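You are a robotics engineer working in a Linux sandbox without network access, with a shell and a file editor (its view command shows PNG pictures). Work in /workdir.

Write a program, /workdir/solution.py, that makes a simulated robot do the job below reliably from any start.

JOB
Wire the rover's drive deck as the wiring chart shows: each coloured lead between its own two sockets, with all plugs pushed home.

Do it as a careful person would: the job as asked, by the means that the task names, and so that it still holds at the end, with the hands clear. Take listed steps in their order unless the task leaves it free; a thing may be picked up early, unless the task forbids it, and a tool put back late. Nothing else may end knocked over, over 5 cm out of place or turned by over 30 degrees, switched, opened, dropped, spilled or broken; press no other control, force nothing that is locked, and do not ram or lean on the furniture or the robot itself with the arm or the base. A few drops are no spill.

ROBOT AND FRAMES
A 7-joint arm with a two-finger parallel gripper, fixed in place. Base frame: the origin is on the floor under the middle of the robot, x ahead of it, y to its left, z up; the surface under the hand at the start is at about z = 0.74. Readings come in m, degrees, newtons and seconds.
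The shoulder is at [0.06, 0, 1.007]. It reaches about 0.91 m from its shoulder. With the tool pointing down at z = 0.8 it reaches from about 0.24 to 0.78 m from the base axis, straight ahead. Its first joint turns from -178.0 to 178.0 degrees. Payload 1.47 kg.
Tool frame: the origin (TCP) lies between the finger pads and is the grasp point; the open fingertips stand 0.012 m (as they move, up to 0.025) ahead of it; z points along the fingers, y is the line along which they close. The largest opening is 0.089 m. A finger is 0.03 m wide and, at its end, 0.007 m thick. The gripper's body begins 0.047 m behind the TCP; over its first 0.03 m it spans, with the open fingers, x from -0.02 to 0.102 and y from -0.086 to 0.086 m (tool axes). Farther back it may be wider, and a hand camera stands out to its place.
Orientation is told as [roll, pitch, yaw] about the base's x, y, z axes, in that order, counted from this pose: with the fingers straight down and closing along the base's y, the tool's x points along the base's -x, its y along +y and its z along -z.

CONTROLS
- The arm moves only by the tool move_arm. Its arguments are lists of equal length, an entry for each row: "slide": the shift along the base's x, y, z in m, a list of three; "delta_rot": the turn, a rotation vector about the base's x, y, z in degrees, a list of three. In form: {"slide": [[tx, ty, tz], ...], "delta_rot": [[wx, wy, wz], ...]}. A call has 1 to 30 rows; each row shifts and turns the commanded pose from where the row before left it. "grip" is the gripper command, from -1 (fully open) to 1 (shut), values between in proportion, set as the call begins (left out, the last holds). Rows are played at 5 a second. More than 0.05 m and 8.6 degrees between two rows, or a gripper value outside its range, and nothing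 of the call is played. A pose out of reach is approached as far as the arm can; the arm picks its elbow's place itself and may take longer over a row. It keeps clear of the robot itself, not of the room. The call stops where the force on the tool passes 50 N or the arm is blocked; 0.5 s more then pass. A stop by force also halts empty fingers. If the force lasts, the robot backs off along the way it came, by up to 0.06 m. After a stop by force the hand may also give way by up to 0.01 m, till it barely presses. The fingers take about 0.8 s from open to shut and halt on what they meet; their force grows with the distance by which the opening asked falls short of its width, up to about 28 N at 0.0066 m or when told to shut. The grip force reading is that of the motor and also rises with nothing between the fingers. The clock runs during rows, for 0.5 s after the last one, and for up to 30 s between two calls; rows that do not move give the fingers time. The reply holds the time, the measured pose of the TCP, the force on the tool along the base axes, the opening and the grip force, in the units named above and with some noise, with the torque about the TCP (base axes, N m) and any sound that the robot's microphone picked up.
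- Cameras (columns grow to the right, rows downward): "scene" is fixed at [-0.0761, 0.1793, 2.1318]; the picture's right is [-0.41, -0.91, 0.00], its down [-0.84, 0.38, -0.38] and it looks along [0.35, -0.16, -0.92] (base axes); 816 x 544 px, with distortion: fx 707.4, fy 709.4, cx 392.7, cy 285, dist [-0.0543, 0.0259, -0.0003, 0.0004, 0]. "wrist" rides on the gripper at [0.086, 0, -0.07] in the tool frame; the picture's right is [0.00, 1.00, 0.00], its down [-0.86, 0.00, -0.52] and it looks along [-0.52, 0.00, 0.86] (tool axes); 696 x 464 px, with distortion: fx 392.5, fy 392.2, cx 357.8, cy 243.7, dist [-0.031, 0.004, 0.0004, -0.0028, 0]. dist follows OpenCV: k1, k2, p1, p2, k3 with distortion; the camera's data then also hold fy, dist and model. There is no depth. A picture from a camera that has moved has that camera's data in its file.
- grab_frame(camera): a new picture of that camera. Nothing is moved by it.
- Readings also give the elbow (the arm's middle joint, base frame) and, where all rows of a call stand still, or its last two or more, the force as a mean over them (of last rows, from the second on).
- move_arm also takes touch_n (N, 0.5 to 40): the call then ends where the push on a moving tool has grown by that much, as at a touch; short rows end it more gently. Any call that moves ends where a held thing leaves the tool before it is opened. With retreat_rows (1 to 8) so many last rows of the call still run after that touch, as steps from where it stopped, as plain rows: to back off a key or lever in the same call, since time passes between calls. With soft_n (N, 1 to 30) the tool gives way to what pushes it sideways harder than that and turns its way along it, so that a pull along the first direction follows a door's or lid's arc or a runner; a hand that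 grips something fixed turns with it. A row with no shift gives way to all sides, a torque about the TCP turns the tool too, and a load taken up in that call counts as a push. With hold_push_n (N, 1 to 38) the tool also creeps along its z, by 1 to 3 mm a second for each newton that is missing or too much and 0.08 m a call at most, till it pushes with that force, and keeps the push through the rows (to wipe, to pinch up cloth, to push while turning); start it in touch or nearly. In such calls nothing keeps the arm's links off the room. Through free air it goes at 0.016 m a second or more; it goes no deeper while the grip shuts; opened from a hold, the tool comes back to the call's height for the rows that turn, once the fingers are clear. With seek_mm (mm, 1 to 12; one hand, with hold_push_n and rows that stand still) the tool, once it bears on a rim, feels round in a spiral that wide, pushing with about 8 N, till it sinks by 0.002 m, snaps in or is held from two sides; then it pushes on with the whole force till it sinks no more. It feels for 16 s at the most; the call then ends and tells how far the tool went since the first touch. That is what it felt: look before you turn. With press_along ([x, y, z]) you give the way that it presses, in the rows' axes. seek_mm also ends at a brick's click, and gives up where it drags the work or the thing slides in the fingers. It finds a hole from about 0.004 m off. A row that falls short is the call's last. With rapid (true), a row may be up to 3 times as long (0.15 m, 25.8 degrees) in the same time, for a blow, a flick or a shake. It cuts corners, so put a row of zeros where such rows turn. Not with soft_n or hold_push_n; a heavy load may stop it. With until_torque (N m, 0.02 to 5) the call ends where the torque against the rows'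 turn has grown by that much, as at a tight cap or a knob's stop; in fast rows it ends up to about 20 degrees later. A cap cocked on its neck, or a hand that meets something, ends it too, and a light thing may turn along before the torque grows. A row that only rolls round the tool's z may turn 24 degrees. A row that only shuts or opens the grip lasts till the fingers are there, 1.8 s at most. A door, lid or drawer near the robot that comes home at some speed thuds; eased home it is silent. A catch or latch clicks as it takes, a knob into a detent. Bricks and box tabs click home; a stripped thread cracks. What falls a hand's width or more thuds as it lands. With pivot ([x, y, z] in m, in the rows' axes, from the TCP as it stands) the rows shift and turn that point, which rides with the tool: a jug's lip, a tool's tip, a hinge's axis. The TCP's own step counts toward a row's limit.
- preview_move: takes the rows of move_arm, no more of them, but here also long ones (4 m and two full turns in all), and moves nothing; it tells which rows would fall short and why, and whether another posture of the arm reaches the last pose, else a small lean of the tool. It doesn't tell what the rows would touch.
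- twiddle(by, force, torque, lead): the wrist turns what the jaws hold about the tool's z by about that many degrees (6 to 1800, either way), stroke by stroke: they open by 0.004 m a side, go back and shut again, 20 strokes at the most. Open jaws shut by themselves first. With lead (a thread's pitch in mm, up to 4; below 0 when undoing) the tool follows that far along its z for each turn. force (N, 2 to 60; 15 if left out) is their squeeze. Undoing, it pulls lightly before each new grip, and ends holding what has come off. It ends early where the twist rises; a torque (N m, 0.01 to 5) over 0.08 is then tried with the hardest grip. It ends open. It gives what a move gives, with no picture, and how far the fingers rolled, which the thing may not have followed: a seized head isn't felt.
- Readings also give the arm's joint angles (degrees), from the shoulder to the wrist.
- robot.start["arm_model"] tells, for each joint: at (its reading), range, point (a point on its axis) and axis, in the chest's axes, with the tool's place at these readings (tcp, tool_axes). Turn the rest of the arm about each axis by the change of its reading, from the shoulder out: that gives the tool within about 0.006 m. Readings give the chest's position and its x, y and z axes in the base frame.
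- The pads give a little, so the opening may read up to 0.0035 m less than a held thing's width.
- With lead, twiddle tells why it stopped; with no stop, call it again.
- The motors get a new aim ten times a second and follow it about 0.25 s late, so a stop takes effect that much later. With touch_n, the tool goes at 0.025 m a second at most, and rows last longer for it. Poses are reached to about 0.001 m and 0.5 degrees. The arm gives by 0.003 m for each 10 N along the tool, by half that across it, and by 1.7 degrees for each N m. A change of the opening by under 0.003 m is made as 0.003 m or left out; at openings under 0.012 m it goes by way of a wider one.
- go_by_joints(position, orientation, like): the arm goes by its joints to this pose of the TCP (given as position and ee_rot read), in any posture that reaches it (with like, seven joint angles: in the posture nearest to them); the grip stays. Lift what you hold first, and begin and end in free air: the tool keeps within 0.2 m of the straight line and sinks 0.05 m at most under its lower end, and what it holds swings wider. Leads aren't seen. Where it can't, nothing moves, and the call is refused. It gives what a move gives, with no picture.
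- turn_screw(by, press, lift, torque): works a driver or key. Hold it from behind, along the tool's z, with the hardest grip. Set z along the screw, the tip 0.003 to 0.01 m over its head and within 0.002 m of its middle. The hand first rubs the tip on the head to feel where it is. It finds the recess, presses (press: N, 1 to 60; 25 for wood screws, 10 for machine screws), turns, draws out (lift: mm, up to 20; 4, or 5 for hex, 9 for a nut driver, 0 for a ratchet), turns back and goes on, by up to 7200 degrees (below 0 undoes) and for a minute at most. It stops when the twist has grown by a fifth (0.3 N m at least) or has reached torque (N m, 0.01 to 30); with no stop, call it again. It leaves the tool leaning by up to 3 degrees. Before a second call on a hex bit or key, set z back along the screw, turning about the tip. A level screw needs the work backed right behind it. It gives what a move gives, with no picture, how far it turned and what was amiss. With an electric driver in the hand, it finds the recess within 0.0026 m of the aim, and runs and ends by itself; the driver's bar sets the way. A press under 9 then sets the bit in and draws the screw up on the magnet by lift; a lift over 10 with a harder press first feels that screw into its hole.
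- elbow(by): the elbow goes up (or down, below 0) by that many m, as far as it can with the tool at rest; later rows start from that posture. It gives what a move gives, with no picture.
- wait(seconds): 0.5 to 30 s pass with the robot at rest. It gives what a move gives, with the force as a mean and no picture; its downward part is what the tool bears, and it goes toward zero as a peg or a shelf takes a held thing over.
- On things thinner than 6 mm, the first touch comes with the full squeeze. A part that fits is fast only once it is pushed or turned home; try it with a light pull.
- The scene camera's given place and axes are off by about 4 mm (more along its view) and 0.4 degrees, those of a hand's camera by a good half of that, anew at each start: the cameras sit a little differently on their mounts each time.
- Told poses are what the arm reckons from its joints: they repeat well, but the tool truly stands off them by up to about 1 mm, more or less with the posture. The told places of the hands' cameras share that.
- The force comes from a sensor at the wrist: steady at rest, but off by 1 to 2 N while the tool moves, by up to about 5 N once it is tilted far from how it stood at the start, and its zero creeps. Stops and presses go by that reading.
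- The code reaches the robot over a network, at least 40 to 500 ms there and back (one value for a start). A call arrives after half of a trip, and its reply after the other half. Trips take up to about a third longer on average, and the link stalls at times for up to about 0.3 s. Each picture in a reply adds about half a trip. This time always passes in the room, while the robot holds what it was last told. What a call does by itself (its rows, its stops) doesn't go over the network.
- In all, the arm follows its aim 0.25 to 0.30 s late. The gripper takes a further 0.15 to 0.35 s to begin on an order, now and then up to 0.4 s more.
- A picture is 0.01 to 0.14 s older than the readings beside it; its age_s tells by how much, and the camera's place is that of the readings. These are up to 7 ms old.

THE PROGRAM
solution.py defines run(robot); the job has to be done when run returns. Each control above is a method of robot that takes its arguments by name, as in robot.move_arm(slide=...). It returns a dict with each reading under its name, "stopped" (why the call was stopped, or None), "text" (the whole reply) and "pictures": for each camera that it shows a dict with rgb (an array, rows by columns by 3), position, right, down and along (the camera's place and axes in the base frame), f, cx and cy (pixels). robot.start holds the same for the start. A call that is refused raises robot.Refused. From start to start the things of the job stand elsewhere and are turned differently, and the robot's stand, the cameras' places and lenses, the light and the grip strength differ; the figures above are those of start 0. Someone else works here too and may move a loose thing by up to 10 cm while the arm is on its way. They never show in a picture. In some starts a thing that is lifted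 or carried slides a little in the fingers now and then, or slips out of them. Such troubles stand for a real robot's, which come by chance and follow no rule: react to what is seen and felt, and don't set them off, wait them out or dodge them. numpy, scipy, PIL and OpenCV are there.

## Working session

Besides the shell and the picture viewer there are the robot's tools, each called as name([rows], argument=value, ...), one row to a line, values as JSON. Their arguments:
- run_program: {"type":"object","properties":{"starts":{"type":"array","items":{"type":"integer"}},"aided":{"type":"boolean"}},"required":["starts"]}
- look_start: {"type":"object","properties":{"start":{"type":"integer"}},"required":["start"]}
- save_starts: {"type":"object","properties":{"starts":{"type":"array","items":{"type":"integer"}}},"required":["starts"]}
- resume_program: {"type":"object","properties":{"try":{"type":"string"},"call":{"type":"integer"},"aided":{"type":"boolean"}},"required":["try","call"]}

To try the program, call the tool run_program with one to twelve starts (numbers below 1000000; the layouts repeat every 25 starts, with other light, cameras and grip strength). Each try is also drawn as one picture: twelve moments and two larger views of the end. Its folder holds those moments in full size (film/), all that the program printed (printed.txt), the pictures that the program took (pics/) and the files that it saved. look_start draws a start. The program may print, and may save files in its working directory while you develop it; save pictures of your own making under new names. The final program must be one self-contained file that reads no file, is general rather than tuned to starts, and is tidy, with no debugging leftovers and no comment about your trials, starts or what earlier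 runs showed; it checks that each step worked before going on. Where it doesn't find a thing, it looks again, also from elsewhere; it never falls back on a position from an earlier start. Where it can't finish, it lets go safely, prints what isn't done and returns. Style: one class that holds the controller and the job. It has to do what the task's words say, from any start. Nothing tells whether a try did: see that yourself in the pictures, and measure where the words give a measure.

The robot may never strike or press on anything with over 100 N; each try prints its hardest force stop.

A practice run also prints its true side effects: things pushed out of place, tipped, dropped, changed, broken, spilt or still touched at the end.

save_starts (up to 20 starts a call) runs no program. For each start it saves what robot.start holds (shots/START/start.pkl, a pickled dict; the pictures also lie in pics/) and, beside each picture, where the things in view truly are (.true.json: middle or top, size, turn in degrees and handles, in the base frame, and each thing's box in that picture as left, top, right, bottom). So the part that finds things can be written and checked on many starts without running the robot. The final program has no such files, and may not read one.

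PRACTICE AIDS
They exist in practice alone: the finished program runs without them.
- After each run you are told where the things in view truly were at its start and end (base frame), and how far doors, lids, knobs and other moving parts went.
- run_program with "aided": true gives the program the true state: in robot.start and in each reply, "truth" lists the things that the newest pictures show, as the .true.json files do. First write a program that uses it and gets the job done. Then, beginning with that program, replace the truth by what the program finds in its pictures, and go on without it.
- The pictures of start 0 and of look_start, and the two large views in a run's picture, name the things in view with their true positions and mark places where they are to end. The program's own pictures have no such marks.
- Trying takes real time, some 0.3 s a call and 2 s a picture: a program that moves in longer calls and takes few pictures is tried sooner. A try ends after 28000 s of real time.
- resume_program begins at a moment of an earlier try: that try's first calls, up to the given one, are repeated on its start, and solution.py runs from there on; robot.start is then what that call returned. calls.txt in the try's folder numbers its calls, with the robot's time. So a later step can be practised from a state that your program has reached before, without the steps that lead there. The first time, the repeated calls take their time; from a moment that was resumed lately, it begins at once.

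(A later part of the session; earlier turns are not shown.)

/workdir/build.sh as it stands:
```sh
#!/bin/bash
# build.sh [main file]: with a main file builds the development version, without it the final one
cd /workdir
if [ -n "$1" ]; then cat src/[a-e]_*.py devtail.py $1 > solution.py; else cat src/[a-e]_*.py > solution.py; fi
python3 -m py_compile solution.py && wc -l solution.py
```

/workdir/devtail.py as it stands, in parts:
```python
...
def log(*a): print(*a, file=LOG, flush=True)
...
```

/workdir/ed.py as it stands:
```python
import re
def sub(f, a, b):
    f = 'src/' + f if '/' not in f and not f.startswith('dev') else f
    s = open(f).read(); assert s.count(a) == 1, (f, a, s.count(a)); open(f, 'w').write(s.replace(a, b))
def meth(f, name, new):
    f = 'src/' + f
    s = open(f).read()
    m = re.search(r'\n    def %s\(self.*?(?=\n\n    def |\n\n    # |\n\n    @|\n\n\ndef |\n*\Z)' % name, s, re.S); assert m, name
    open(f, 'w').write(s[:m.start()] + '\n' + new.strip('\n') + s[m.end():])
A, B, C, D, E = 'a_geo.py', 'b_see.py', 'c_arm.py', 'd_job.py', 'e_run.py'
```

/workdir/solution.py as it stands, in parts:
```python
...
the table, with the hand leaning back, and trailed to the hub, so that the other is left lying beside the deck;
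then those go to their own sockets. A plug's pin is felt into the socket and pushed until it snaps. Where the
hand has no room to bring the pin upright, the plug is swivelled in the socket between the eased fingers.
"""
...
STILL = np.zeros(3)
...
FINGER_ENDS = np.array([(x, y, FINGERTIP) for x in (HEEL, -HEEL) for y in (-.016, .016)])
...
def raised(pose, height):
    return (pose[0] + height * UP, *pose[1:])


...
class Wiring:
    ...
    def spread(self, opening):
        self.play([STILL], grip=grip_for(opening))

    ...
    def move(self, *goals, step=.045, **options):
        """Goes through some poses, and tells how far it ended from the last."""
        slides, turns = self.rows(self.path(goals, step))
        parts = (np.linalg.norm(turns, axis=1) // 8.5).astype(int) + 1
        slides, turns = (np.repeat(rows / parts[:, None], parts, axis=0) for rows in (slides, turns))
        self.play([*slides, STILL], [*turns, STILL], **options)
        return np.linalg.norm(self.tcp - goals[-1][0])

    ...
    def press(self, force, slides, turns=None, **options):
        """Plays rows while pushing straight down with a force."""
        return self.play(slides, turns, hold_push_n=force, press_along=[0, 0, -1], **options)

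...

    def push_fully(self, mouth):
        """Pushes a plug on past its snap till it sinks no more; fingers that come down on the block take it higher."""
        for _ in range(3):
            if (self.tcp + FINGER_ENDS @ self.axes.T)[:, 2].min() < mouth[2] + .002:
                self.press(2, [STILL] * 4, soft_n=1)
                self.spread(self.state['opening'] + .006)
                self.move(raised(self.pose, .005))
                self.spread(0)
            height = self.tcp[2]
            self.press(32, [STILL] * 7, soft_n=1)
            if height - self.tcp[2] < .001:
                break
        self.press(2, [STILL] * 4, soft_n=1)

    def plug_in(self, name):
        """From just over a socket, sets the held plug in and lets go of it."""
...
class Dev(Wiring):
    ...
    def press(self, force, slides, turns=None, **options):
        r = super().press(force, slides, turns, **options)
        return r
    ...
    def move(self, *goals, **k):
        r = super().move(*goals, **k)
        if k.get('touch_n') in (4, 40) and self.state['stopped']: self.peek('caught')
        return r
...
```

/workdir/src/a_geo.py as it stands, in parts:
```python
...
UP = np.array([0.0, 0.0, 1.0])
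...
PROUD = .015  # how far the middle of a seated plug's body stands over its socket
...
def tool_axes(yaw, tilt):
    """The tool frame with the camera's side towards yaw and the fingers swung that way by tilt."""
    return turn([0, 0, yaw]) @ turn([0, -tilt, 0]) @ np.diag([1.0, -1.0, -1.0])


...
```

View /workdir/v/a.png

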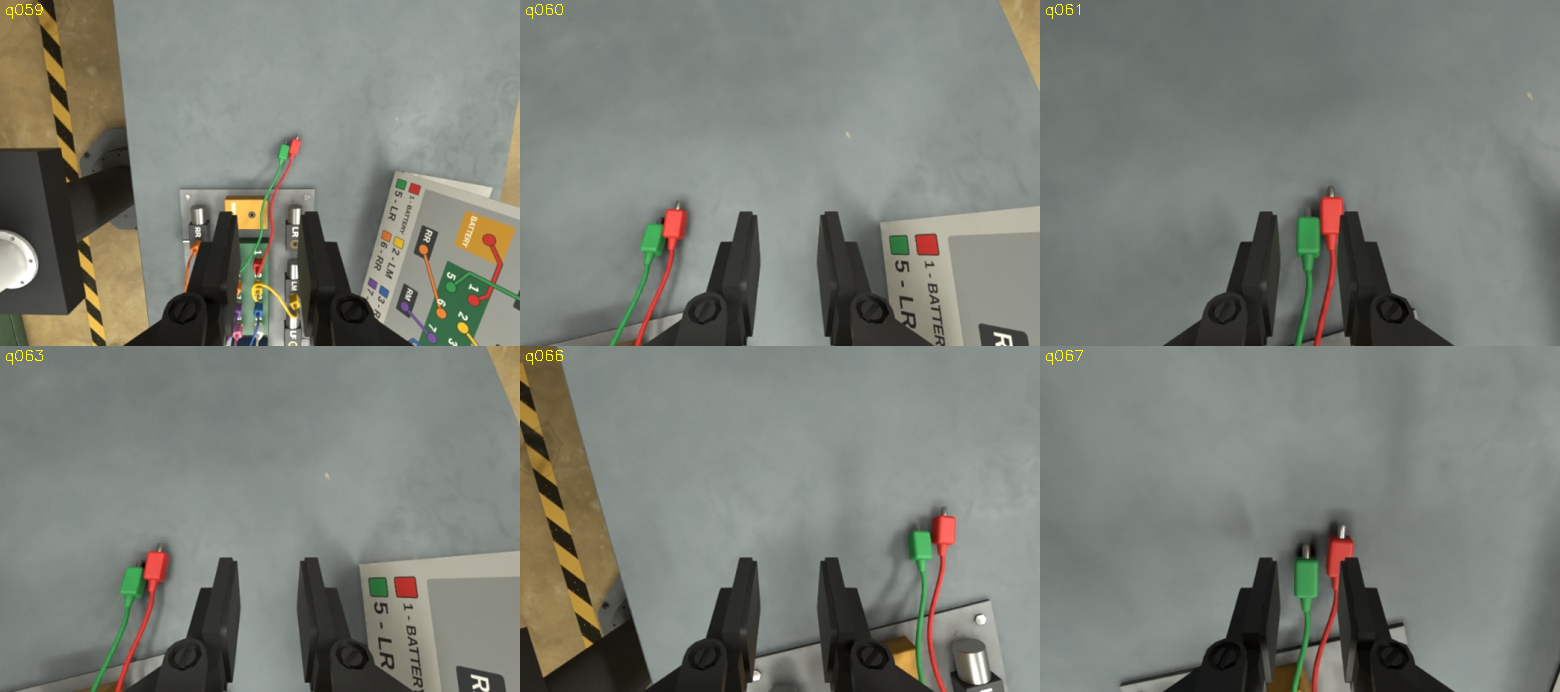

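```bash
cd /workdir && cat > t_push2.py <<'EOF'
import glob,re,sys,collections,numpy as np
exec(open('src/a_geo.py').read())
first=[];after=[];later=[]
for f in sorted(glob.glob(f'runs/{sys.argv[1]}_start*/log.txt')):
    L=open(f).read().split('\n')
    def pose(l):
        m=re.search(r'\[(\S+) (\S+) (\S+)\] \[(\S+) (\S+)\] F \[(.*?)\]',l); return (np.array([float(m[i]) for i in (1,2,3)]),tool_axes(float(m[4]),float(m[5]))) if m else None
    for i,l in enumerate(L):
        if l.startswith('push_fully'):
            mouth=np.array([float(x) for x in re.search(r'\[\[(.*?)\]\]',l)[1].split()])
            last=next(pose(x) for x in L[i::-1] if pose(x)); into=first
            for x in L[i+1:i+16]:
                if 'hold=32' in x:
                    p=pose(x); body=(mouth+PROUD*UP-last[0])@last[1]
                    into.append(1000*(mouth[2]+PROUD-(p[0]+p[1]@body)[2])); last=p; into=later
                elif 'grip=1.0' in x: last=pose(x); into=after
                elif 'grip=0.4151' in x: break
for n,v in (('first',first),('after regrip',after),('later',later)): print(n,len(v),np.percentile(v,[0,10,50,75,90,97,100]).round(2),(np.array(v)>1).sum())
EOF
python3 t_push2.py 037
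```

```text
first 148 [-0.1   0.01  0.28  0.45  0.65  0.87  1.53] 4
after regrip 82 [-0.07  0.19  0.47  0.59  0.83  0.98  1.36] 3
later 134 [-0.1   0.03  0.31  0.51  0.64  0.72  0.94] 0
```

```bash
cd /workdir && python3 - <<'EOF'
from ed import *
meth(D,'push_fully','''    def push_fully(self, mouth):
        """Pushes a plug on past its snap till it sinks no more; fingers that are down on the block take it higher."""
        body = mouth + PROUD * UP
        for _ in range(2):
            if (self.tcp + FINGER_ENDS @ self.axes.T)[:, 2].min() < mouth[2] + .002:
                self.press(2, [STILL] * 4, soft_n=1)
                self.spread(self.state['opening'] + .006)
                self.move(raised(self.pose, .005))
                self.spread(0)
            gripped = (body - self.tcp) @ self.axes
            self.press(32, [STILL] * 7, soft_n=1)
            if (self.tcp + self.axes @ gripped)[2] > body[2] - .001:
                break
        self.press(2, [STILL] * 4, soft_n=1)
''')
sub(A,"A plug's pin is felt into the socket and pushed until it snaps. Where the\nhand has no room to bring the pin upright, the plug is swivelled in the socket between the eased fingers.",
      "A plug's pin is felt into the socket and pushed until it has snapped and\nsinks no more. Where the hand has no room to bring the pin upright, the plug is swivelled in the socket between\nthe eased fingers.")
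EOF
./build.sh && awk 'length>120' solution.py | wc -l && head -9 solution.py && tail -4 solution.py && diff old/final_a.py solution.py; cp solution.py old/final_b.py
```

```text
1444 solution.py
0
"""Wires the rover's drive deck after the chart that stands behind it.

The hand camera finds the deck, reads the chart and finds each plug. First one plug of each lead is taken off
the table, with the hand leaning back, and trailed to the hub, so that the other is left lying beside the deck;
then those go to their own sockets. A plug's pin is felt into the socket and pushed until it has snapped and
sinks no more. Where the hand has no room to bring the pin upright, the plug is swivelled in the socket between
the eased fingers.
"""
import contextlib


def run(robot):
    Wiring(robot).run()
5,6c5,7
< then those go to their own sockets. A plug's pin is felt into the socket and pushed until it snaps. Where the
< hand has no room to bring the pin upright, the plug is swivelled in the socket between the eased fingers.
---
> then those go to their own sockets. A plug's pin is felt into the socket and pushed until it has snapped and
> sinks no more. Where the hand has no room to bring the pin upright, the plug is swivelled in the socket between
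> the eased fingers.
1283c1284,1295
<         """If the fingers came down on the block before the plug, takes it higher and pushes it to the end."""
---
>         """Pushes a plug on past its snap till it sinks no more; fingers that are down on the block take it higher."""
>         body = mouth + PROUD * UP
>         for _ in range(2):
>             if (self.tcp + FINGER_ENDS @ self.axes.T)[:, 2].min() < mouth[2] + .002:
>                 self.press(2, [STILL] * 4, soft_n=1)
>                 self.spread(self.state['opening'] + .006)
>                 self.move(raised(self.pose, .005))
>                 self.spread(0)
>             gripped = (body - self.tcp) @ self.axes
>             self.press(32, [STILL] * 7, soft_n=1)
>             if (self.tcp + self.axes @ gripped)[2] > body[2] - .001:
>                 break
1285,1290d1296
<         if (self.tcp + FINGER_ENDS @ self.axes.T)[:, 2].min() < mouth[2] + .002:
<             self.spread(self.state['opening'] + .006)
<             self.move(raised(self.pose, .005))
<             self.spread(0)
<             self.press(30, [STILL] * 7, soft_n=1)
<             self.press(2, [STILL] * 4, soft_n=1)
```

run_program(starts=[137,138,139,140,141,142,143,144,145,146,147,148])

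```text
start 137: the program ran to its end; ended at 820 s after 491 calls; force stops 1, the hardest at 55 N; side effects: none; picture: runs/038_start137/film.png
truly, at the start (base frame, m): red lead middle [0.503, 0.151, 0.744]; red plug middle [0.373, 0.11, 0.748], turned -72.0 degrees; red plug middle [0.634, 0.193, 0.748], turned -73.0 degrees; yellow lead middle [0.42, -0.458, 0.744]; yellow plug middle [0.283, -0.457, 0.748], turned -90.0 degrees; yellow plug middle [0.557, -0.459, 0.748], turned -90.0 degrees; blue lead middle [0.436, 0.263, 0.744]; blue plug middle [0.301, 0.282, 0.748], turned -98.0 degrees; blue plug middle [0.572, 0.244, 0.748], turned -98.0 degrees; white lead middle [0.358, 0.125, 0.745]; white plug middle [0.224, 0.097, 0.748], turned -78.0 degrees; white plug middle [0.492, 0.15, 0.753], turned -80.0 degrees; green lead middle [0.38, -0.302, 0.744]; green plug middle [0.244, -0.292, 0.748], turned -95.0 degrees; green plug middle [0.517, -0.312, 0.748], turned -95.0 degrees; orange lead middle [0.492, 0.162, 0.746]
truly, at the end (base frame, m): red lead middle [0.408, 0.026, 0.853]; red plug middle [0.405, 0.055, 0.786], turned 175.0 degrees; red plug middle [0.415, -0.036, 0.786], turned 175.0 degrees; yellow lead middle [0.443, -0.075, 0.851]; yellow plug middle [0.415, -0.083, 0.786], turned 2.0 degrees; yellow plug middle [0.483, -0.112, 0.786], turned -105.0 degrees; blue lead middle [0.37, -0.194, 0.843]; blue plug middle [0.415, -0.13, 0.786], turned 174.0 degrees; blue plug middle [0.307, -0.222, 0.786], turned 137.0 degrees; white lead middle [0.437, -0.22, 0.854]; white plug middle [0.415, -0.177, 0.787], turned 140.0 degrees; white plug middle [0.483, -0.222, 0.786], turned -132.0 degrees; green lead middle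 [0.433, -0.01, 0.856]; green plug middle [0.375, -0.036, 0.786], turned -35.0 degrees; green plug middle [0.483, -0.002, 0.787], turned -61.0 degrees; orange lead middle [0.335, -0.041, 0.858]
16 of 16 plugs are home.

start 138: the program ran to its end; ended at 2413 s after 1202 calls; force stops 3, the hardest at 56 N; side effects: none; picture: runs/038_start138/film.png
truly, at the start (base frame, m): red lead middle [0.538, 0.351, 0.744]; red plug middle [0.402, 0.36, 0.748], turned -94.0 degrees; red plug middle [0.675, 0.341, 0.748], turned -94.0 degrees; yellow lead middle [0.584, -0.343, 0.744]; yellow plug middle [0.447, -0.335, 0.748], turned -94.0 degrees; yellow plug middle [0.72, -0.352, 0.748], turned -94.0 degrees; blue lead middle [0.527, 0.413, 0.744]; blue plug middle [0.39, 0.412, 0.748], turned -90.0 degrees; blue plug middle [0.664, 0.413, 0.748], turned -90.0 degrees; white lead middle [0.482, 0.228, 0.744]; white plug middle [0.345, 0.23, 0.748], turned -91.0 degrees; white plug middle [0.619, 0.226, 0.748], turned -91.0 degrees; green lead middle [0.483, -0.21, 0.744]; green plug middle [0.348, -0.187, 0.748], turned -101.0 degrees; green plug middle [0.618, -0.232, 0.748], turned -100.0 degrees; orange lead middle [0.5, 0.282, 0.744]
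truly, at the end (base frame, m): red lead middle [0.521, 0.124, 0.841]; red plug middle [0.505, 0.155, 0.786], turned -176.0 degrees; red plug middle [0.515, 0.064, 0.786], turned 175.0 degrees; yellow lead middle [0.542, 0.03, 0.846]; yellow plug middle [0.583, -0.012, 0.786], turned 45.0 degrees; yellow plug middle [0.515, 0.017, 0.786], turned -177.0 degrees; blue lead middle [0.476, -0.093, 0.841]; blue plug middle [0.407, -0.122, 0.786], turned -49.0 degrees; blue plug middle [0.516, -0.029, 0.787], turned -2.0 degrees; white lead middle [0.542, -0.117, 0.857]; white plug middle [0.583, -0.122, 0.786], turned 33.0 degrees; white plug middle [0.515, -0.077, 0.786], turned -39.0 degrees; green lead middle [0.537, 0.085, 0.856]; green plug middle [0.475, 0.064, 0.787], turned -36.0 degrees; green plug middle [0.583, 0.098, 0.786], turned -36.0 degrees; orange lead middle [0.424, 0.057, 0.838]
16 of 16 plugs are home.

start 139: the program ran to its end; ended at 764 s after 466 calls; force stops 0; side effects: none; picture: runs/038_start139/film.png
truly, at the start (base frame, m): red lead middle [0.379, 0.349, 0.744]; red plug middle [0.244, 0.366, 0.748], turned -97.0 degrees; red plug middle [0.515, 0.332, 0.748], turned -97.0 degrees; yellow lead middle [0.474, -0.379, 0.744]; yellow plug middle [0.337, -0.387, 0.748], turned -87.0 degrees; yellow plug middle [0.61, -0.373, 0.748], turned -89.0 degrees; blue lead middle [0.356, 0.397, 0.744]; blue plug middle [0.219, 0.401, 0.748], turned -92.0 degrees; blue plug middle [0.492, 0.392, 0.748], turned -92.0 degrees; white lead middle [0.367, 0.246, 0.744]; white plug middle [0.23, 0.25, 0.748], turned -91.0 degrees; white plug middle [0.503, 0.243, 0.748], turned -91.0 degrees; green lead middle [0.429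, -0.21, 0.744]; green plug middle [0.293, -0.225, 0.748], turned -84.0 degrees; green plug middle [0.565, -0.195, 0.748], turned -84.0 degrees; orange lead middle [0.484, 0.312, 0.744]
truly, at the end (base frame, m): red lead middle [0.406, 0.125, 0.854]; red plug middle [0.415, 0.064, 0.786], turned -3.0 degrees; red plug middle [0.405, 0.156, 0.787], turned -5.0 degrees; yellow lead middle [0.443, 0.026, 0.848]; yellow plug middle [0.483, -0.013, 0.787], turned 29.0 degrees; yellow plug middle [0.415, 0.016, 0.787], turned -176.0 degrees; blue lead middle [0.369, -0.095, 0.843]; blue plug middle [0.415, -0.03, 0.786], turned 175.0 degrees; blue plug middle [0.307, -0.122, 0.786], turned 139.0 degrees; white lead middle [0.438, -0.118, 0.855]; white plug middle [0.415, -0.077, 0.786], turned 138.0 degrees; white plug middle [0.483, -0.122, 0.786], turned -135.0 degrees; green lead middle [0.434, 0.086, 0.857]; green plug middle [0.483, 0.098, 0.786], turned 147.0 degrees; green plug middle [0.375, 0.064, 0.786], turned 148.0 degrees; orange lead middle [0.329, 0.051, 0.854]
16 of 16 plugs are home.

start 140: the program ran to its end; ended at 885 s after 519 calls; force stops 0; side effects: none; picture: runs/038_start140/film.png
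truly, at the start (base frame, m): red lead middle [0.528, 0.316, 0.744]; red plug middle [0.391, 0.316, 0.748], turned -90.0 degrees; red plug middle [0.665, 0.316, 0.748], turned -90.0 degrees; yellow lead middle [0.446, -0.366, 0.745]; yellow plug middle [0.324, -0.428, 0.748], turned -61.0 degrees; yellow plug middle [0.572, -0.312, 0.748], turned -69.0 degrees; blue lead middle [0.373, 0.404, 0.744]; blue plug middle [0.238, 0.424, 0.748], turned -99.0 degrees; blue plug middle [0.508, 0.383, 0.748], turned -99.0 degrees; white lead middle [0.396, 0.206, 0.744]; white plug middle [0.259, 0.204, 0.748], turned -89.0 degrees; white plug middle [0.534, 0.201, 0.748], turned -96.0 degrees; green lead middle [0.377, -0.221, 0.744]; green plug middle [0.242, -0.238, 0.748], turned -83.0 degrees; green plug middle [0.513, -0.205, 0.748], turned -83.0 degrees; orange lead middle [0.381, 0.274, 0.744]
truly, at the end (base frame, m): red lead middle [0.419, 0.119, 0.855]; red plug middle [0.415, 0.064, 0.786], turned -8.0 degrees; red plug middle [0.405, 0.155, 0.786], turned 9.0 degrees; yellow lead middle [0.441, 0.031, 0.846]; yellow plug middle [0.483, -0.012, 0.786], turned 30.0 degrees; yellow plug middle [0.415, 0.017, 0.787], turned -175.0 degrees; blue lead middle [0.369, -0.096, 0.843]; blue plug middle [0.307, -0.122, 0.786], turned -131.0 degrees; blue plug middle [0.415, -0.03, 0.786], turned -4.0 degrees; white lead middle [0.443, -0.115, 0.857]; white plug middle [0.415, -0.077, 0.786], turned 139.0 degrees; white plug middle [0.482, -0.121, 0.787], turned -147.0 degrees; green lead middle [0.437, 0.085, 0.857]; green plug middle [0.375, 0.064, 0.787], turned -33.0 degrees; green plug middle [0.483, 0.098, 0.786], turned -46.0 degrees; orange lead middle [0.339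, 0.068, 0.856]
16 of 16 plugs are home.

start 141: the program ran to its end; ended at 931 s after 530 calls; force stops 0; side effects: none; picture: runs/038_start141/film.png
truly, at the start (base frame, m): red lead middle [0.479, 0.304, 0.744]; red plug middle [0.342, 0.301, 0.748], turned -89.0 degrees; red plug middle [0.616, 0.306, 0.748], turned -89.0 degrees; yellow lead middle [0.536, -0.401, 0.744]; yellow plug middle [0.4, -0.409, 0.748], turned -87.0 degrees; yellow plug middle [0.673, -0.395, 0.748], turned -87.0 degrees; blue lead middle [0.453, 0.399, 0.744]; blue plug middle [0.318, 0.42, 0.748], turned -99.0 degrees; blue plug middle [0.588, 0.377, 0.748], turned -99.0 degrees; white lead middle [0.428, 0.161, 0.744]; white plug middle [0.3, 0.121, 0.748], turned -63.0 degrees; white plug middle [0.561, 0.186, 0.748], turned -76.0 degrees; green lead middle [0.451, -0.262, 0.744]; green plug middle [0.314, -0.257, 0.748], turned -92.0 degrees; green plug middle [0.588, -0.267, 0.748], turned -92.0 degrees; orange lead middle [0.502, 0.243, 0.744]
truly, at the end (base frame, m): red lead middle [0.47, 0.067, 0.857]; red plug middle [0.465, 0.014, 0.786], turned -11.0 degrees; red plug middle [0.455, 0.105, 0.786], turned 15.0 degrees; yellow lead middle [0.493, -0.023, 0.85]; yellow plug middle [0.465, -0.033, 0.786], turned 11.0 degrees; yellow plug middle [0.533, -0.062, 0.786], turned -127.0 degrees; blue lead middle [0.423, -0.143, 0.845]; blue plug middle [0.465, -0.08, 0.786], turned -132.0 degrees; blue plug middle [0.356, -0.173, 0.787], turned 136.0 degrees; white lead middle [0.496, -0.167, 0.858]; white plug middle [0.533, -0.172, 0.786], turned 26.0 degrees; white plug middle [0.465, -0.127, 0.786], turned -30.0 degrees; green lead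 middle [0.487, 0.029, 0.857]; green plug middle [0.533, 0.048, 0.786], turned 156.0 degrees; green plug middle [0.425, 0.014, 0.786], turned 138.0 degrees; orange lead middle [0.376, -0.002, 0.853]
16 of 16 plugs are home.

start 142: the program ran to its end; ended at 953 s after 502 calls; force stops 0; side effects: none; picture: runs/038_start142/film.png
truly, at the start (base frame, m): red lead middle [0.378, 0.402, 0.744]; red plug middle [0.241, 0.393, 0.748], turned -86.0 degrees; red plug middle [0.514, 0.41, 0.748], turned -86.0 degrees; yellow lead middle [0.359, -0.297, 0.744]; yellow plug middle [0.222, -0.312, 0.748], turned -84.0 degrees; yellow plug middle [0.494, -0.283, 0.748], turned -84.0 degrees; blue lead middle [0.404, 0.504, 0.744]; blue plug middle [0.276, 0.551, 0.748], turned -110.0 degrees; blue plug middle [0.533, 0.457, 0.748], turned -110.0 degrees; white lead middle [0.366, 0.254, 0.744]; white plug middle [0.229, 0.248, 0.748], turned -87.0 degrees; white plug middle [0.503, 0.261, 0.748], turned -87.0 degrees; green lead middle [0.473, -0.219, 0.744]; green plug middle [0.341, -0.187, 0.748], turned -104.0 degrees; green plug middle [0.605, -0.254, 0.748], turned -107.0 degrees; orange lead middle [0.482, 0.358, 0.744]
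truly, at the end (base frame, m): red lead middle [0.416, 0.171, 0.855]; red plug middle [0.415, 0.114, 0.786], turned -10.0 degrees; red plug middle [0.405, 0.205, 0.786], turned 0.0 degrees; yellow lead middle [0.442, 0.075, 0.851]; yellow plug middle [0.483, 0.038, 0.786], turned 81.0 degrees; yellow plug middle [0.415, 0.067, 0.786], turned 177.0 degrees; blue lead middle [0.37, -0.044, 0.844]; blue plug middle [0.307, -0.072, 0.786], turned -31.0 degrees; blue plug middle [0.415, 0.02, 0.786], turned 3.0 degrees; white lead middle [0.434, -0.077, 0.805]; white plug middle [0.415, -0.027, 0.786], turned 145.0 degrees; white plug middle [0.484, -0.073, 0.787], turned -130.0 degrees; green lead middle [0.428, 0.145, 0.854]; green plug middle [0.483, 0.148, 0.786], turned 139.0 degrees; green plug middle [0.375, 0.114, 0.787], turned -175.0 degrees; orange lead middle [0.332, 0.107, 0.857]
16 of 16 plugs are home.

start 143: the program ran to its end; ended at 858 s after 493 calls; force stops 0; side effects: none; picture: runs/038_start143/film.png
truly, at the start (base frame, m): red lead middle [0.474, 0.216, 0.744]; red plug middle [0.339, 0.194, 0.748], turned -82.0 degrees; red plug middle [0.609, 0.236, 0.748], turned -85.0 degrees; yellow lead middle [0.372, -0.516, 0.744]; yellow plug middle [0.235, -0.512, 0.748], turned -92.0 degrees; yellow plug middle [0.508, -0.522, 0.748], turned -92.0 degrees; blue lead middle [0.389, 0.258, 0.744]; blue plug middle [0.257, 0.291, 0.748], turned -99.0 degrees; blue plug middle [0.519, 0.214, 0.748], turned -110.0 degrees; white lead middle [0.46, 0.091, 0.746]; white plug middle [0.326, 0.06, 0.748], turned -76.0 degrees; white plug middle [0.594, 0.115, 0.748], turned -81.0 degrees; green lead middle [0.403, -0.387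, 0.744]; green plug middle [0.267, -0.401, 0.748], turned -84.0 degrees; green plug middle [0.539, -0.373, 0.748], turned -84.0 degrees; orange lead middle [0.405, 0.093, 0.744]
truly, at the end (base frame, m): red lead middle [0.397, -0.029, 0.855]; red plug middle [0.415, -0.086, 0.786], turned 33.0 degrees; red plug middle [0.405, 0.005, 0.786], turned 1.0 degrees; yellow lead middle [0.438, -0.132, 0.85]; yellow plug middle [0.483, -0.162, 0.786], turned 160.0 degrees; yellow plug middle [0.415, -0.133, 0.786], turned -170.0 degrees; blue lead middle [0.37, -0.243, 0.846]; blue plug middle [0.415, -0.18, 0.786], turned -148.0 degrees; blue plug middle [0.307, -0.272, 0.786], turned 132.0 degrees; white lead middle [0.448, -0.265, 0.858]; white plug middle [0.483, -0.272, 0.786], turned 46.0 degrees; white plug middle [0.415, -0.227, 0.786], turned -3.0 degrees; green lead middle [0.431, -0.056, 0.855]; green plug middle [0.375, -0.086, 0.786], turned -29.0 degrees; green plug middle [0.483, -0.052, 0.786], turned -67.0 degrees; orange lead middle [0.326, -0.102, 0.854]
16 of 16 plugs are home.

start 144: the program ran to its end; ended at 842 s after 460 calls; force stops 1, the hardest at 73 N; side effects: none; picture: runs/038_start144/film.png
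truly, at the start (base frame, m): red lead middle [0.549, 0.349, 0.744]; red plug middle [0.413, 0.354, 0.748], turned -92.0 degrees; red plug middle [0.686, 0.344, 0.748], turned -92.0 degrees; yellow lead middle [0.569, -0.385, 0.744]; yellow plug middle [0.438, -0.348, 0.748], turned -106.0 degrees; yellow plug middle [0.701, -0.422, 0.748], turned -106.0 degrees; blue lead middle [0.551, 0.422, 0.744]; blue plug middle [0.417, 0.397, 0.748], turned -79.0 degrees; blue plug middle [0.685, 0.447, 0.748], turned -79.0 degrees; white lead middle [0.515, 0.256, 0.744]; white plug middle [0.378, 0.258, 0.748], turned -91.0 degrees; white plug middle [0.651, 0.255, 0.748], turned -91.0 degrees; green lead middle [0.461, -0.209, 0.744]; green plug middle [0.326, -0.191, 0.748], turned -98.0 degrees; green plug middle [0.597, -0.227, 0.748], turned -98.0 degrees; orange lead middle [0.481, 0.301, 0.744]
truly, at the end (base frame, m): red lead middle [0.511, 0.124, 0.852]; red plug middle [0.505, 0.155, 0.786], turned -176.0 degrees; red plug middle [0.515, 0.064, 0.787], turned 175.0 degrees; yellow lead middle [0.541, 0.029, 0.848]; yellow plug middle [0.583, -0.012, 0.786], turned 46.0 degrees; yellow plug middle [0.515, 0.017, 0.786], turned -177.0 degrees; blue lead middle [0.47, -0.093, 0.845]; blue plug middle [0.407, -0.122, 0.786], turned -48.0 degrees; blue plug middle [0.515, -0.029, 0.787], turned -4.0 degrees; white lead middle [0.541, -0.116, 0.857]; white plug middle [0.515, -0.077, 0.786], turned 141.0 degrees; white plug middle [0.583, -0.122, 0.786], turned -145.0 degrees; green lead middle [0.536, 0.102, 0.849]; green plug middle [0.583, 0.098, 0.786], turned 55.0 degrees; green plug middle [0.475, 0.064, 0.786], turned 146.0 degrees; orange lead middle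 [0.433, 0.056, 0.858]
16 of 16 plugs are home.

start 145: the program ran to its end; ended at 1445 s after 758 calls; force stops 0; side effects: none; picture: runs/038_start145/film.png
truly, at the start (base frame, m): red lead middle [0.548, 0.341, 0.744]; red plug middle [0.412, 0.35, 0.748], turned -94.0 degrees; red plug middle [0.685, 0.332, 0.748], turned -94.0 degrees; yellow lead middle [0.553, -0.231, 0.744]; yellow plug middle [0.417, -0.214, 0.748], turned -97.0 degrees; yellow plug middle [0.688, -0.249, 0.748], turned -97.0 degrees; blue lead middle [0.586, 0.386, 0.744]; blue plug middle [0.449, 0.388, 0.748], turned -91.0 degrees; blue plug middle [0.723, 0.384, 0.748], turned -91.0 degrees; white lead middle [0.462, 0.21, 0.744]; white plug middle [0.331, 0.177, 0.748], turned -69.0 degrees; white plug middle [0.596, 0.234, 0.748], turned -77.0 degrees; green lead middle [0.459, -0.221, 0.744]; green plug middle [0.322, -0.224, 0.748], turned -89.0 degrees; green plug middle [0.595, -0.217, 0.748], turned -89.0 degrees; orange lead middle [0.471, 0.286, 0.744]
truly, at the end (base frame, m): red lead middle [0.52, 0.116, 0.857]; red plug middle [0.505, 0.155, 0.786], turned -162.0 degrees; red plug middle [0.515, 0.064, 0.786], turned 175.0 degrees; yellow lead middle [0.542, 0.024, 0.853]; yellow plug middle [0.583, -0.012, 0.786], turned 44.0 degrees; yellow plug middle [0.515, 0.017, 0.786], turned -179.0 degrees; blue lead middle [0.475, -0.096, 0.838]; blue plug middle [0.407, -0.122, 0.786], turned -48.0 degrees; blue plug middle [0.515, -0.03, 0.786], turned 10.0 degrees; white lead middle [0.539, -0.108, 0.856]; white plug middle [0.583, -0.122, 0.786], turned 137.0 degrees; white plug middle [0.515, -0.077, 0.786], turned -40.0 degrees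; green lead middle [0.54, 0.079, 0.855]; green plug middle [0.475, 0.064, 0.786], turned -36.0 degrees; green plug middle [0.582, 0.098, 0.787], turned -16.0 degrees; orange lead middle [0.451, 0.072, 0.855]
16 of 16 plugs are home.

start 146: the program ran to its end; ended at 993 s after 481 calls; force stops 0; side effects: none; picture: runs/038_start146/film.png
truly, at the start (base frame, m): red lead middle [0.453, 0.285, 0.744]; red plug middle [0.316, 0.287, 0.748], turned -91.0 degrees; red plug middle [0.59, 0.282, 0.748], turned -91.0 degrees; yellow lead middle [0.561, -0.374, 0.744]; yellow plug middle [0.431, -0.417, 0.748], turned -72.0 degrees; yellow plug middle [0.69, -0.331, 0.748], turned -72.0 degrees; blue lead middle [0.429, 0.378, 0.744]; blue plug middle [0.294, 0.4, 0.748], turned -100.0 degrees; blue plug middle [0.564, 0.355, 0.748], turned -100.0 degrees; white lead middle [0.425, 0.167, 0.744]; white plug middle [0.288, 0.174, 0.748], turned -93.0 degrees; white plug middle [0.561, 0.161, 0.748], turned -93.0 degrees; green lead middle [0.55, -0.286, 0.744]; green plug middle [0.414, -0.294, 0.748], turned -86.0 degrees; green plug middle [0.687, -0.277, 0.748], turned -86.0 degrees; orange lead middle [0.468, 0.203, 0.744]
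truly, at the end (base frame, m): red lead middle [0.463, 0.068, 0.858]; red plug middle [0.455, 0.105, 0.786], turned 180.0 degrees; red plug middle [0.465, 0.014, 0.786], turned 169.0 degrees; yellow lead middle [0.493, -0.023, 0.849]; yellow plug middle [0.533, -0.062, 0.786], turned 67.0 degrees; yellow plug middle [0.465, -0.033, 0.786], turned 176.0 degrees; blue lead middle [0.412, -0.139, 0.849]; blue plug middle [0.357, -0.172, 0.786], turned -45.0 degrees; blue plug middle [0.465, -0.08, 0.786], turned 2.0 degrees; white lead middle [0.497, -0.172, 0.853]; white plug middle [0.465, -0.127, 0.786], turned 147.0 degrees; white plug middle [0.534, -0.173, 0.787], turned -142.0 degrees; green lead middle [0.485, 0.043, 0.855]; green plug middle [0.533, 0.048, 0.786], turned 111.0 degrees; green plug middle [0.425, 0.014, 0.786], turned 133.0 degrees; orange lead middle [0.389, 0.018, 0.856]
16 of 16 plugs are home.

start 147: the program ran to its end; ended at 919 s after 496 calls; force stops 0; side effects: none; picture: runs/038_start147/film.png
truly, at the start (base frame, m): red lead middle [0.579, 0.324, 0.744]; red plug middle [0.442, 0.321, 0.748], turned -90.0 degrees; red plug middle [0.715, 0.322, 0.748], turned -93.0 degrees; yellow lead middle [0.478, -0.343, 0.744]; yellow plug middle [0.341, -0.342, 0.748], turned -91.0 degrees; yellow plug middle [0.615, -0.344, 0.748], turned -91.0 degrees; blue lead middle [0.536, 0.429, 0.744]; blue plug middle [0.4, 0.442, 0.748], turned -95.0 degrees; blue plug middle [0.672, 0.416, 0.748], turned -95.0 degrees; white lead middle [0.499, 0.237, 0.744]; white plug middle [0.362, 0.23, 0.748], turned -87.0 degrees; white plug middle [0.635, 0.245, 0.748], turned -87.0 degrees; green lead middle [0.536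, -0.205, 0.744]; green plug middle [0.4, -0.205, 0.748], turned -90.0 degrees; green plug middle [0.673, -0.205, 0.748], turned -90.0 degrees; orange lead middle [0.464, 0.329, 0.744]
truly, at the end (base frame, m): red lead middle [0.53, 0.106, 0.852]; red plug middle [0.505, 0.154, 0.787], turned -177.0 degrees; red plug middle [0.515, 0.064, 0.786], turned 129.0 degrees; yellow lead middle [0.539, 0.02, 0.849]; yellow plug middle [0.583, -0.012, 0.786], turned 134.0 degrees; yellow plug middle [0.515, 0.017, 0.786], turned -177.0 degrees; blue lead middle [0.476, -0.091, 0.846]; blue plug middle [0.407, -0.122, 0.786], turned -48.0 degrees; blue plug middle [0.515, -0.03, 0.786], turned 55.0 degrees; white lead middle [0.558, -0.11, 0.858]; white plug middle [0.515, -0.077, 0.786], turned -175.0 degrees; white plug middle [0.583, -0.122, 0.786], turned -161.0 degrees; green lead middle [0.528, 0.096, 0.855]; green plug middle [0.583, 0.098, 0.786], turned 145.0 degrees; green plug middle [0.475, 0.064, 0.786], turned -172.0 degrees; orange lead middle [0.443, 0.062, 0.811]
16 of 16 plugs are home.

start 148: the program ran to its end; ended at 962 s after 524 calls; force stops 0; side effects: none; picture: runs/038_start148/film.png
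truly, at the start (base frame, m): red lead middle [0.602, 0.425, 0.744]; red plug middle [0.481, 0.489, 0.748], turned -117.0 degrees; red plug middle [0.724, 0.363, 0.748], turned -116.0 degrees; yellow lead middle [0.601, -0.29, 0.744]; yellow plug middle [0.464, -0.282, 0.748], turned -93.0 degrees; yellow plug middle [0.737, -0.297, 0.748], turned -93.0 degrees; blue lead middle [0.476, 0.476, 0.744]; blue plug middle [0.347, 0.52, 0.748], turned -111.0 degrees; blue plug middle [0.609, 0.445, 0.748], turned -99.0 degrees; white lead middle [0.464, 0.265, 0.745]; white plug middle [0.598, 0.292, 0.748], turned -80.0 degrees; green lead middle [0.488, -0.163, 0.744]; green plug middle [0.352, -0.145, 0.748], turned -97.0 degrees; green plug middle [0.623, -0.18, 0.748], turned -97.0 degrees; orange lead middle [0.537, 0.269, 0.744]; orange plug middle [0.401, 0.28, 0.748], turned -95.0 degrees
truly, at the end (base frame, m): red lead middle [0.521, 0.171, 0.853]; red plug middle [0.505, 0.206, 0.787], turned -169.0 degrees; red plug middle [0.515, 0.114, 0.786], turned -179.0 degrees; yellow lead middle [0.538, 0.073, 0.849]; yellow plug middle [0.583, 0.038, 0.786], turned 109.0 degrees; yellow plug middle [0.515, 0.067, 0.786], turned -170.0 degrees; blue lead middle [0.467, -0.037, 0.851]; blue plug middle [0.407, -0.071, 0.787], turned -43.0 degrees; blue plug middle [0.515, 0.02, 0.786], turned 2.0 degrees; white lead middle [0.542, -0.067, 0.857]; white plug middle [0.583, -0.072, 0.786], turned 36.0 degrees; white plug middle [0.515, -0.027, 0.786], turned -34.0 degrees; green lead middle [0.538, 0.146, 0.852]; green plug middle [0.583, 0.149, 0.787], turned 76.0 degrees; green plug middle [0.475, 0.114, 0.786], turned 152.0 degrees; orange lead middle [0.441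, 0.123, 0.855]
16 of 16 plugs are home.
```

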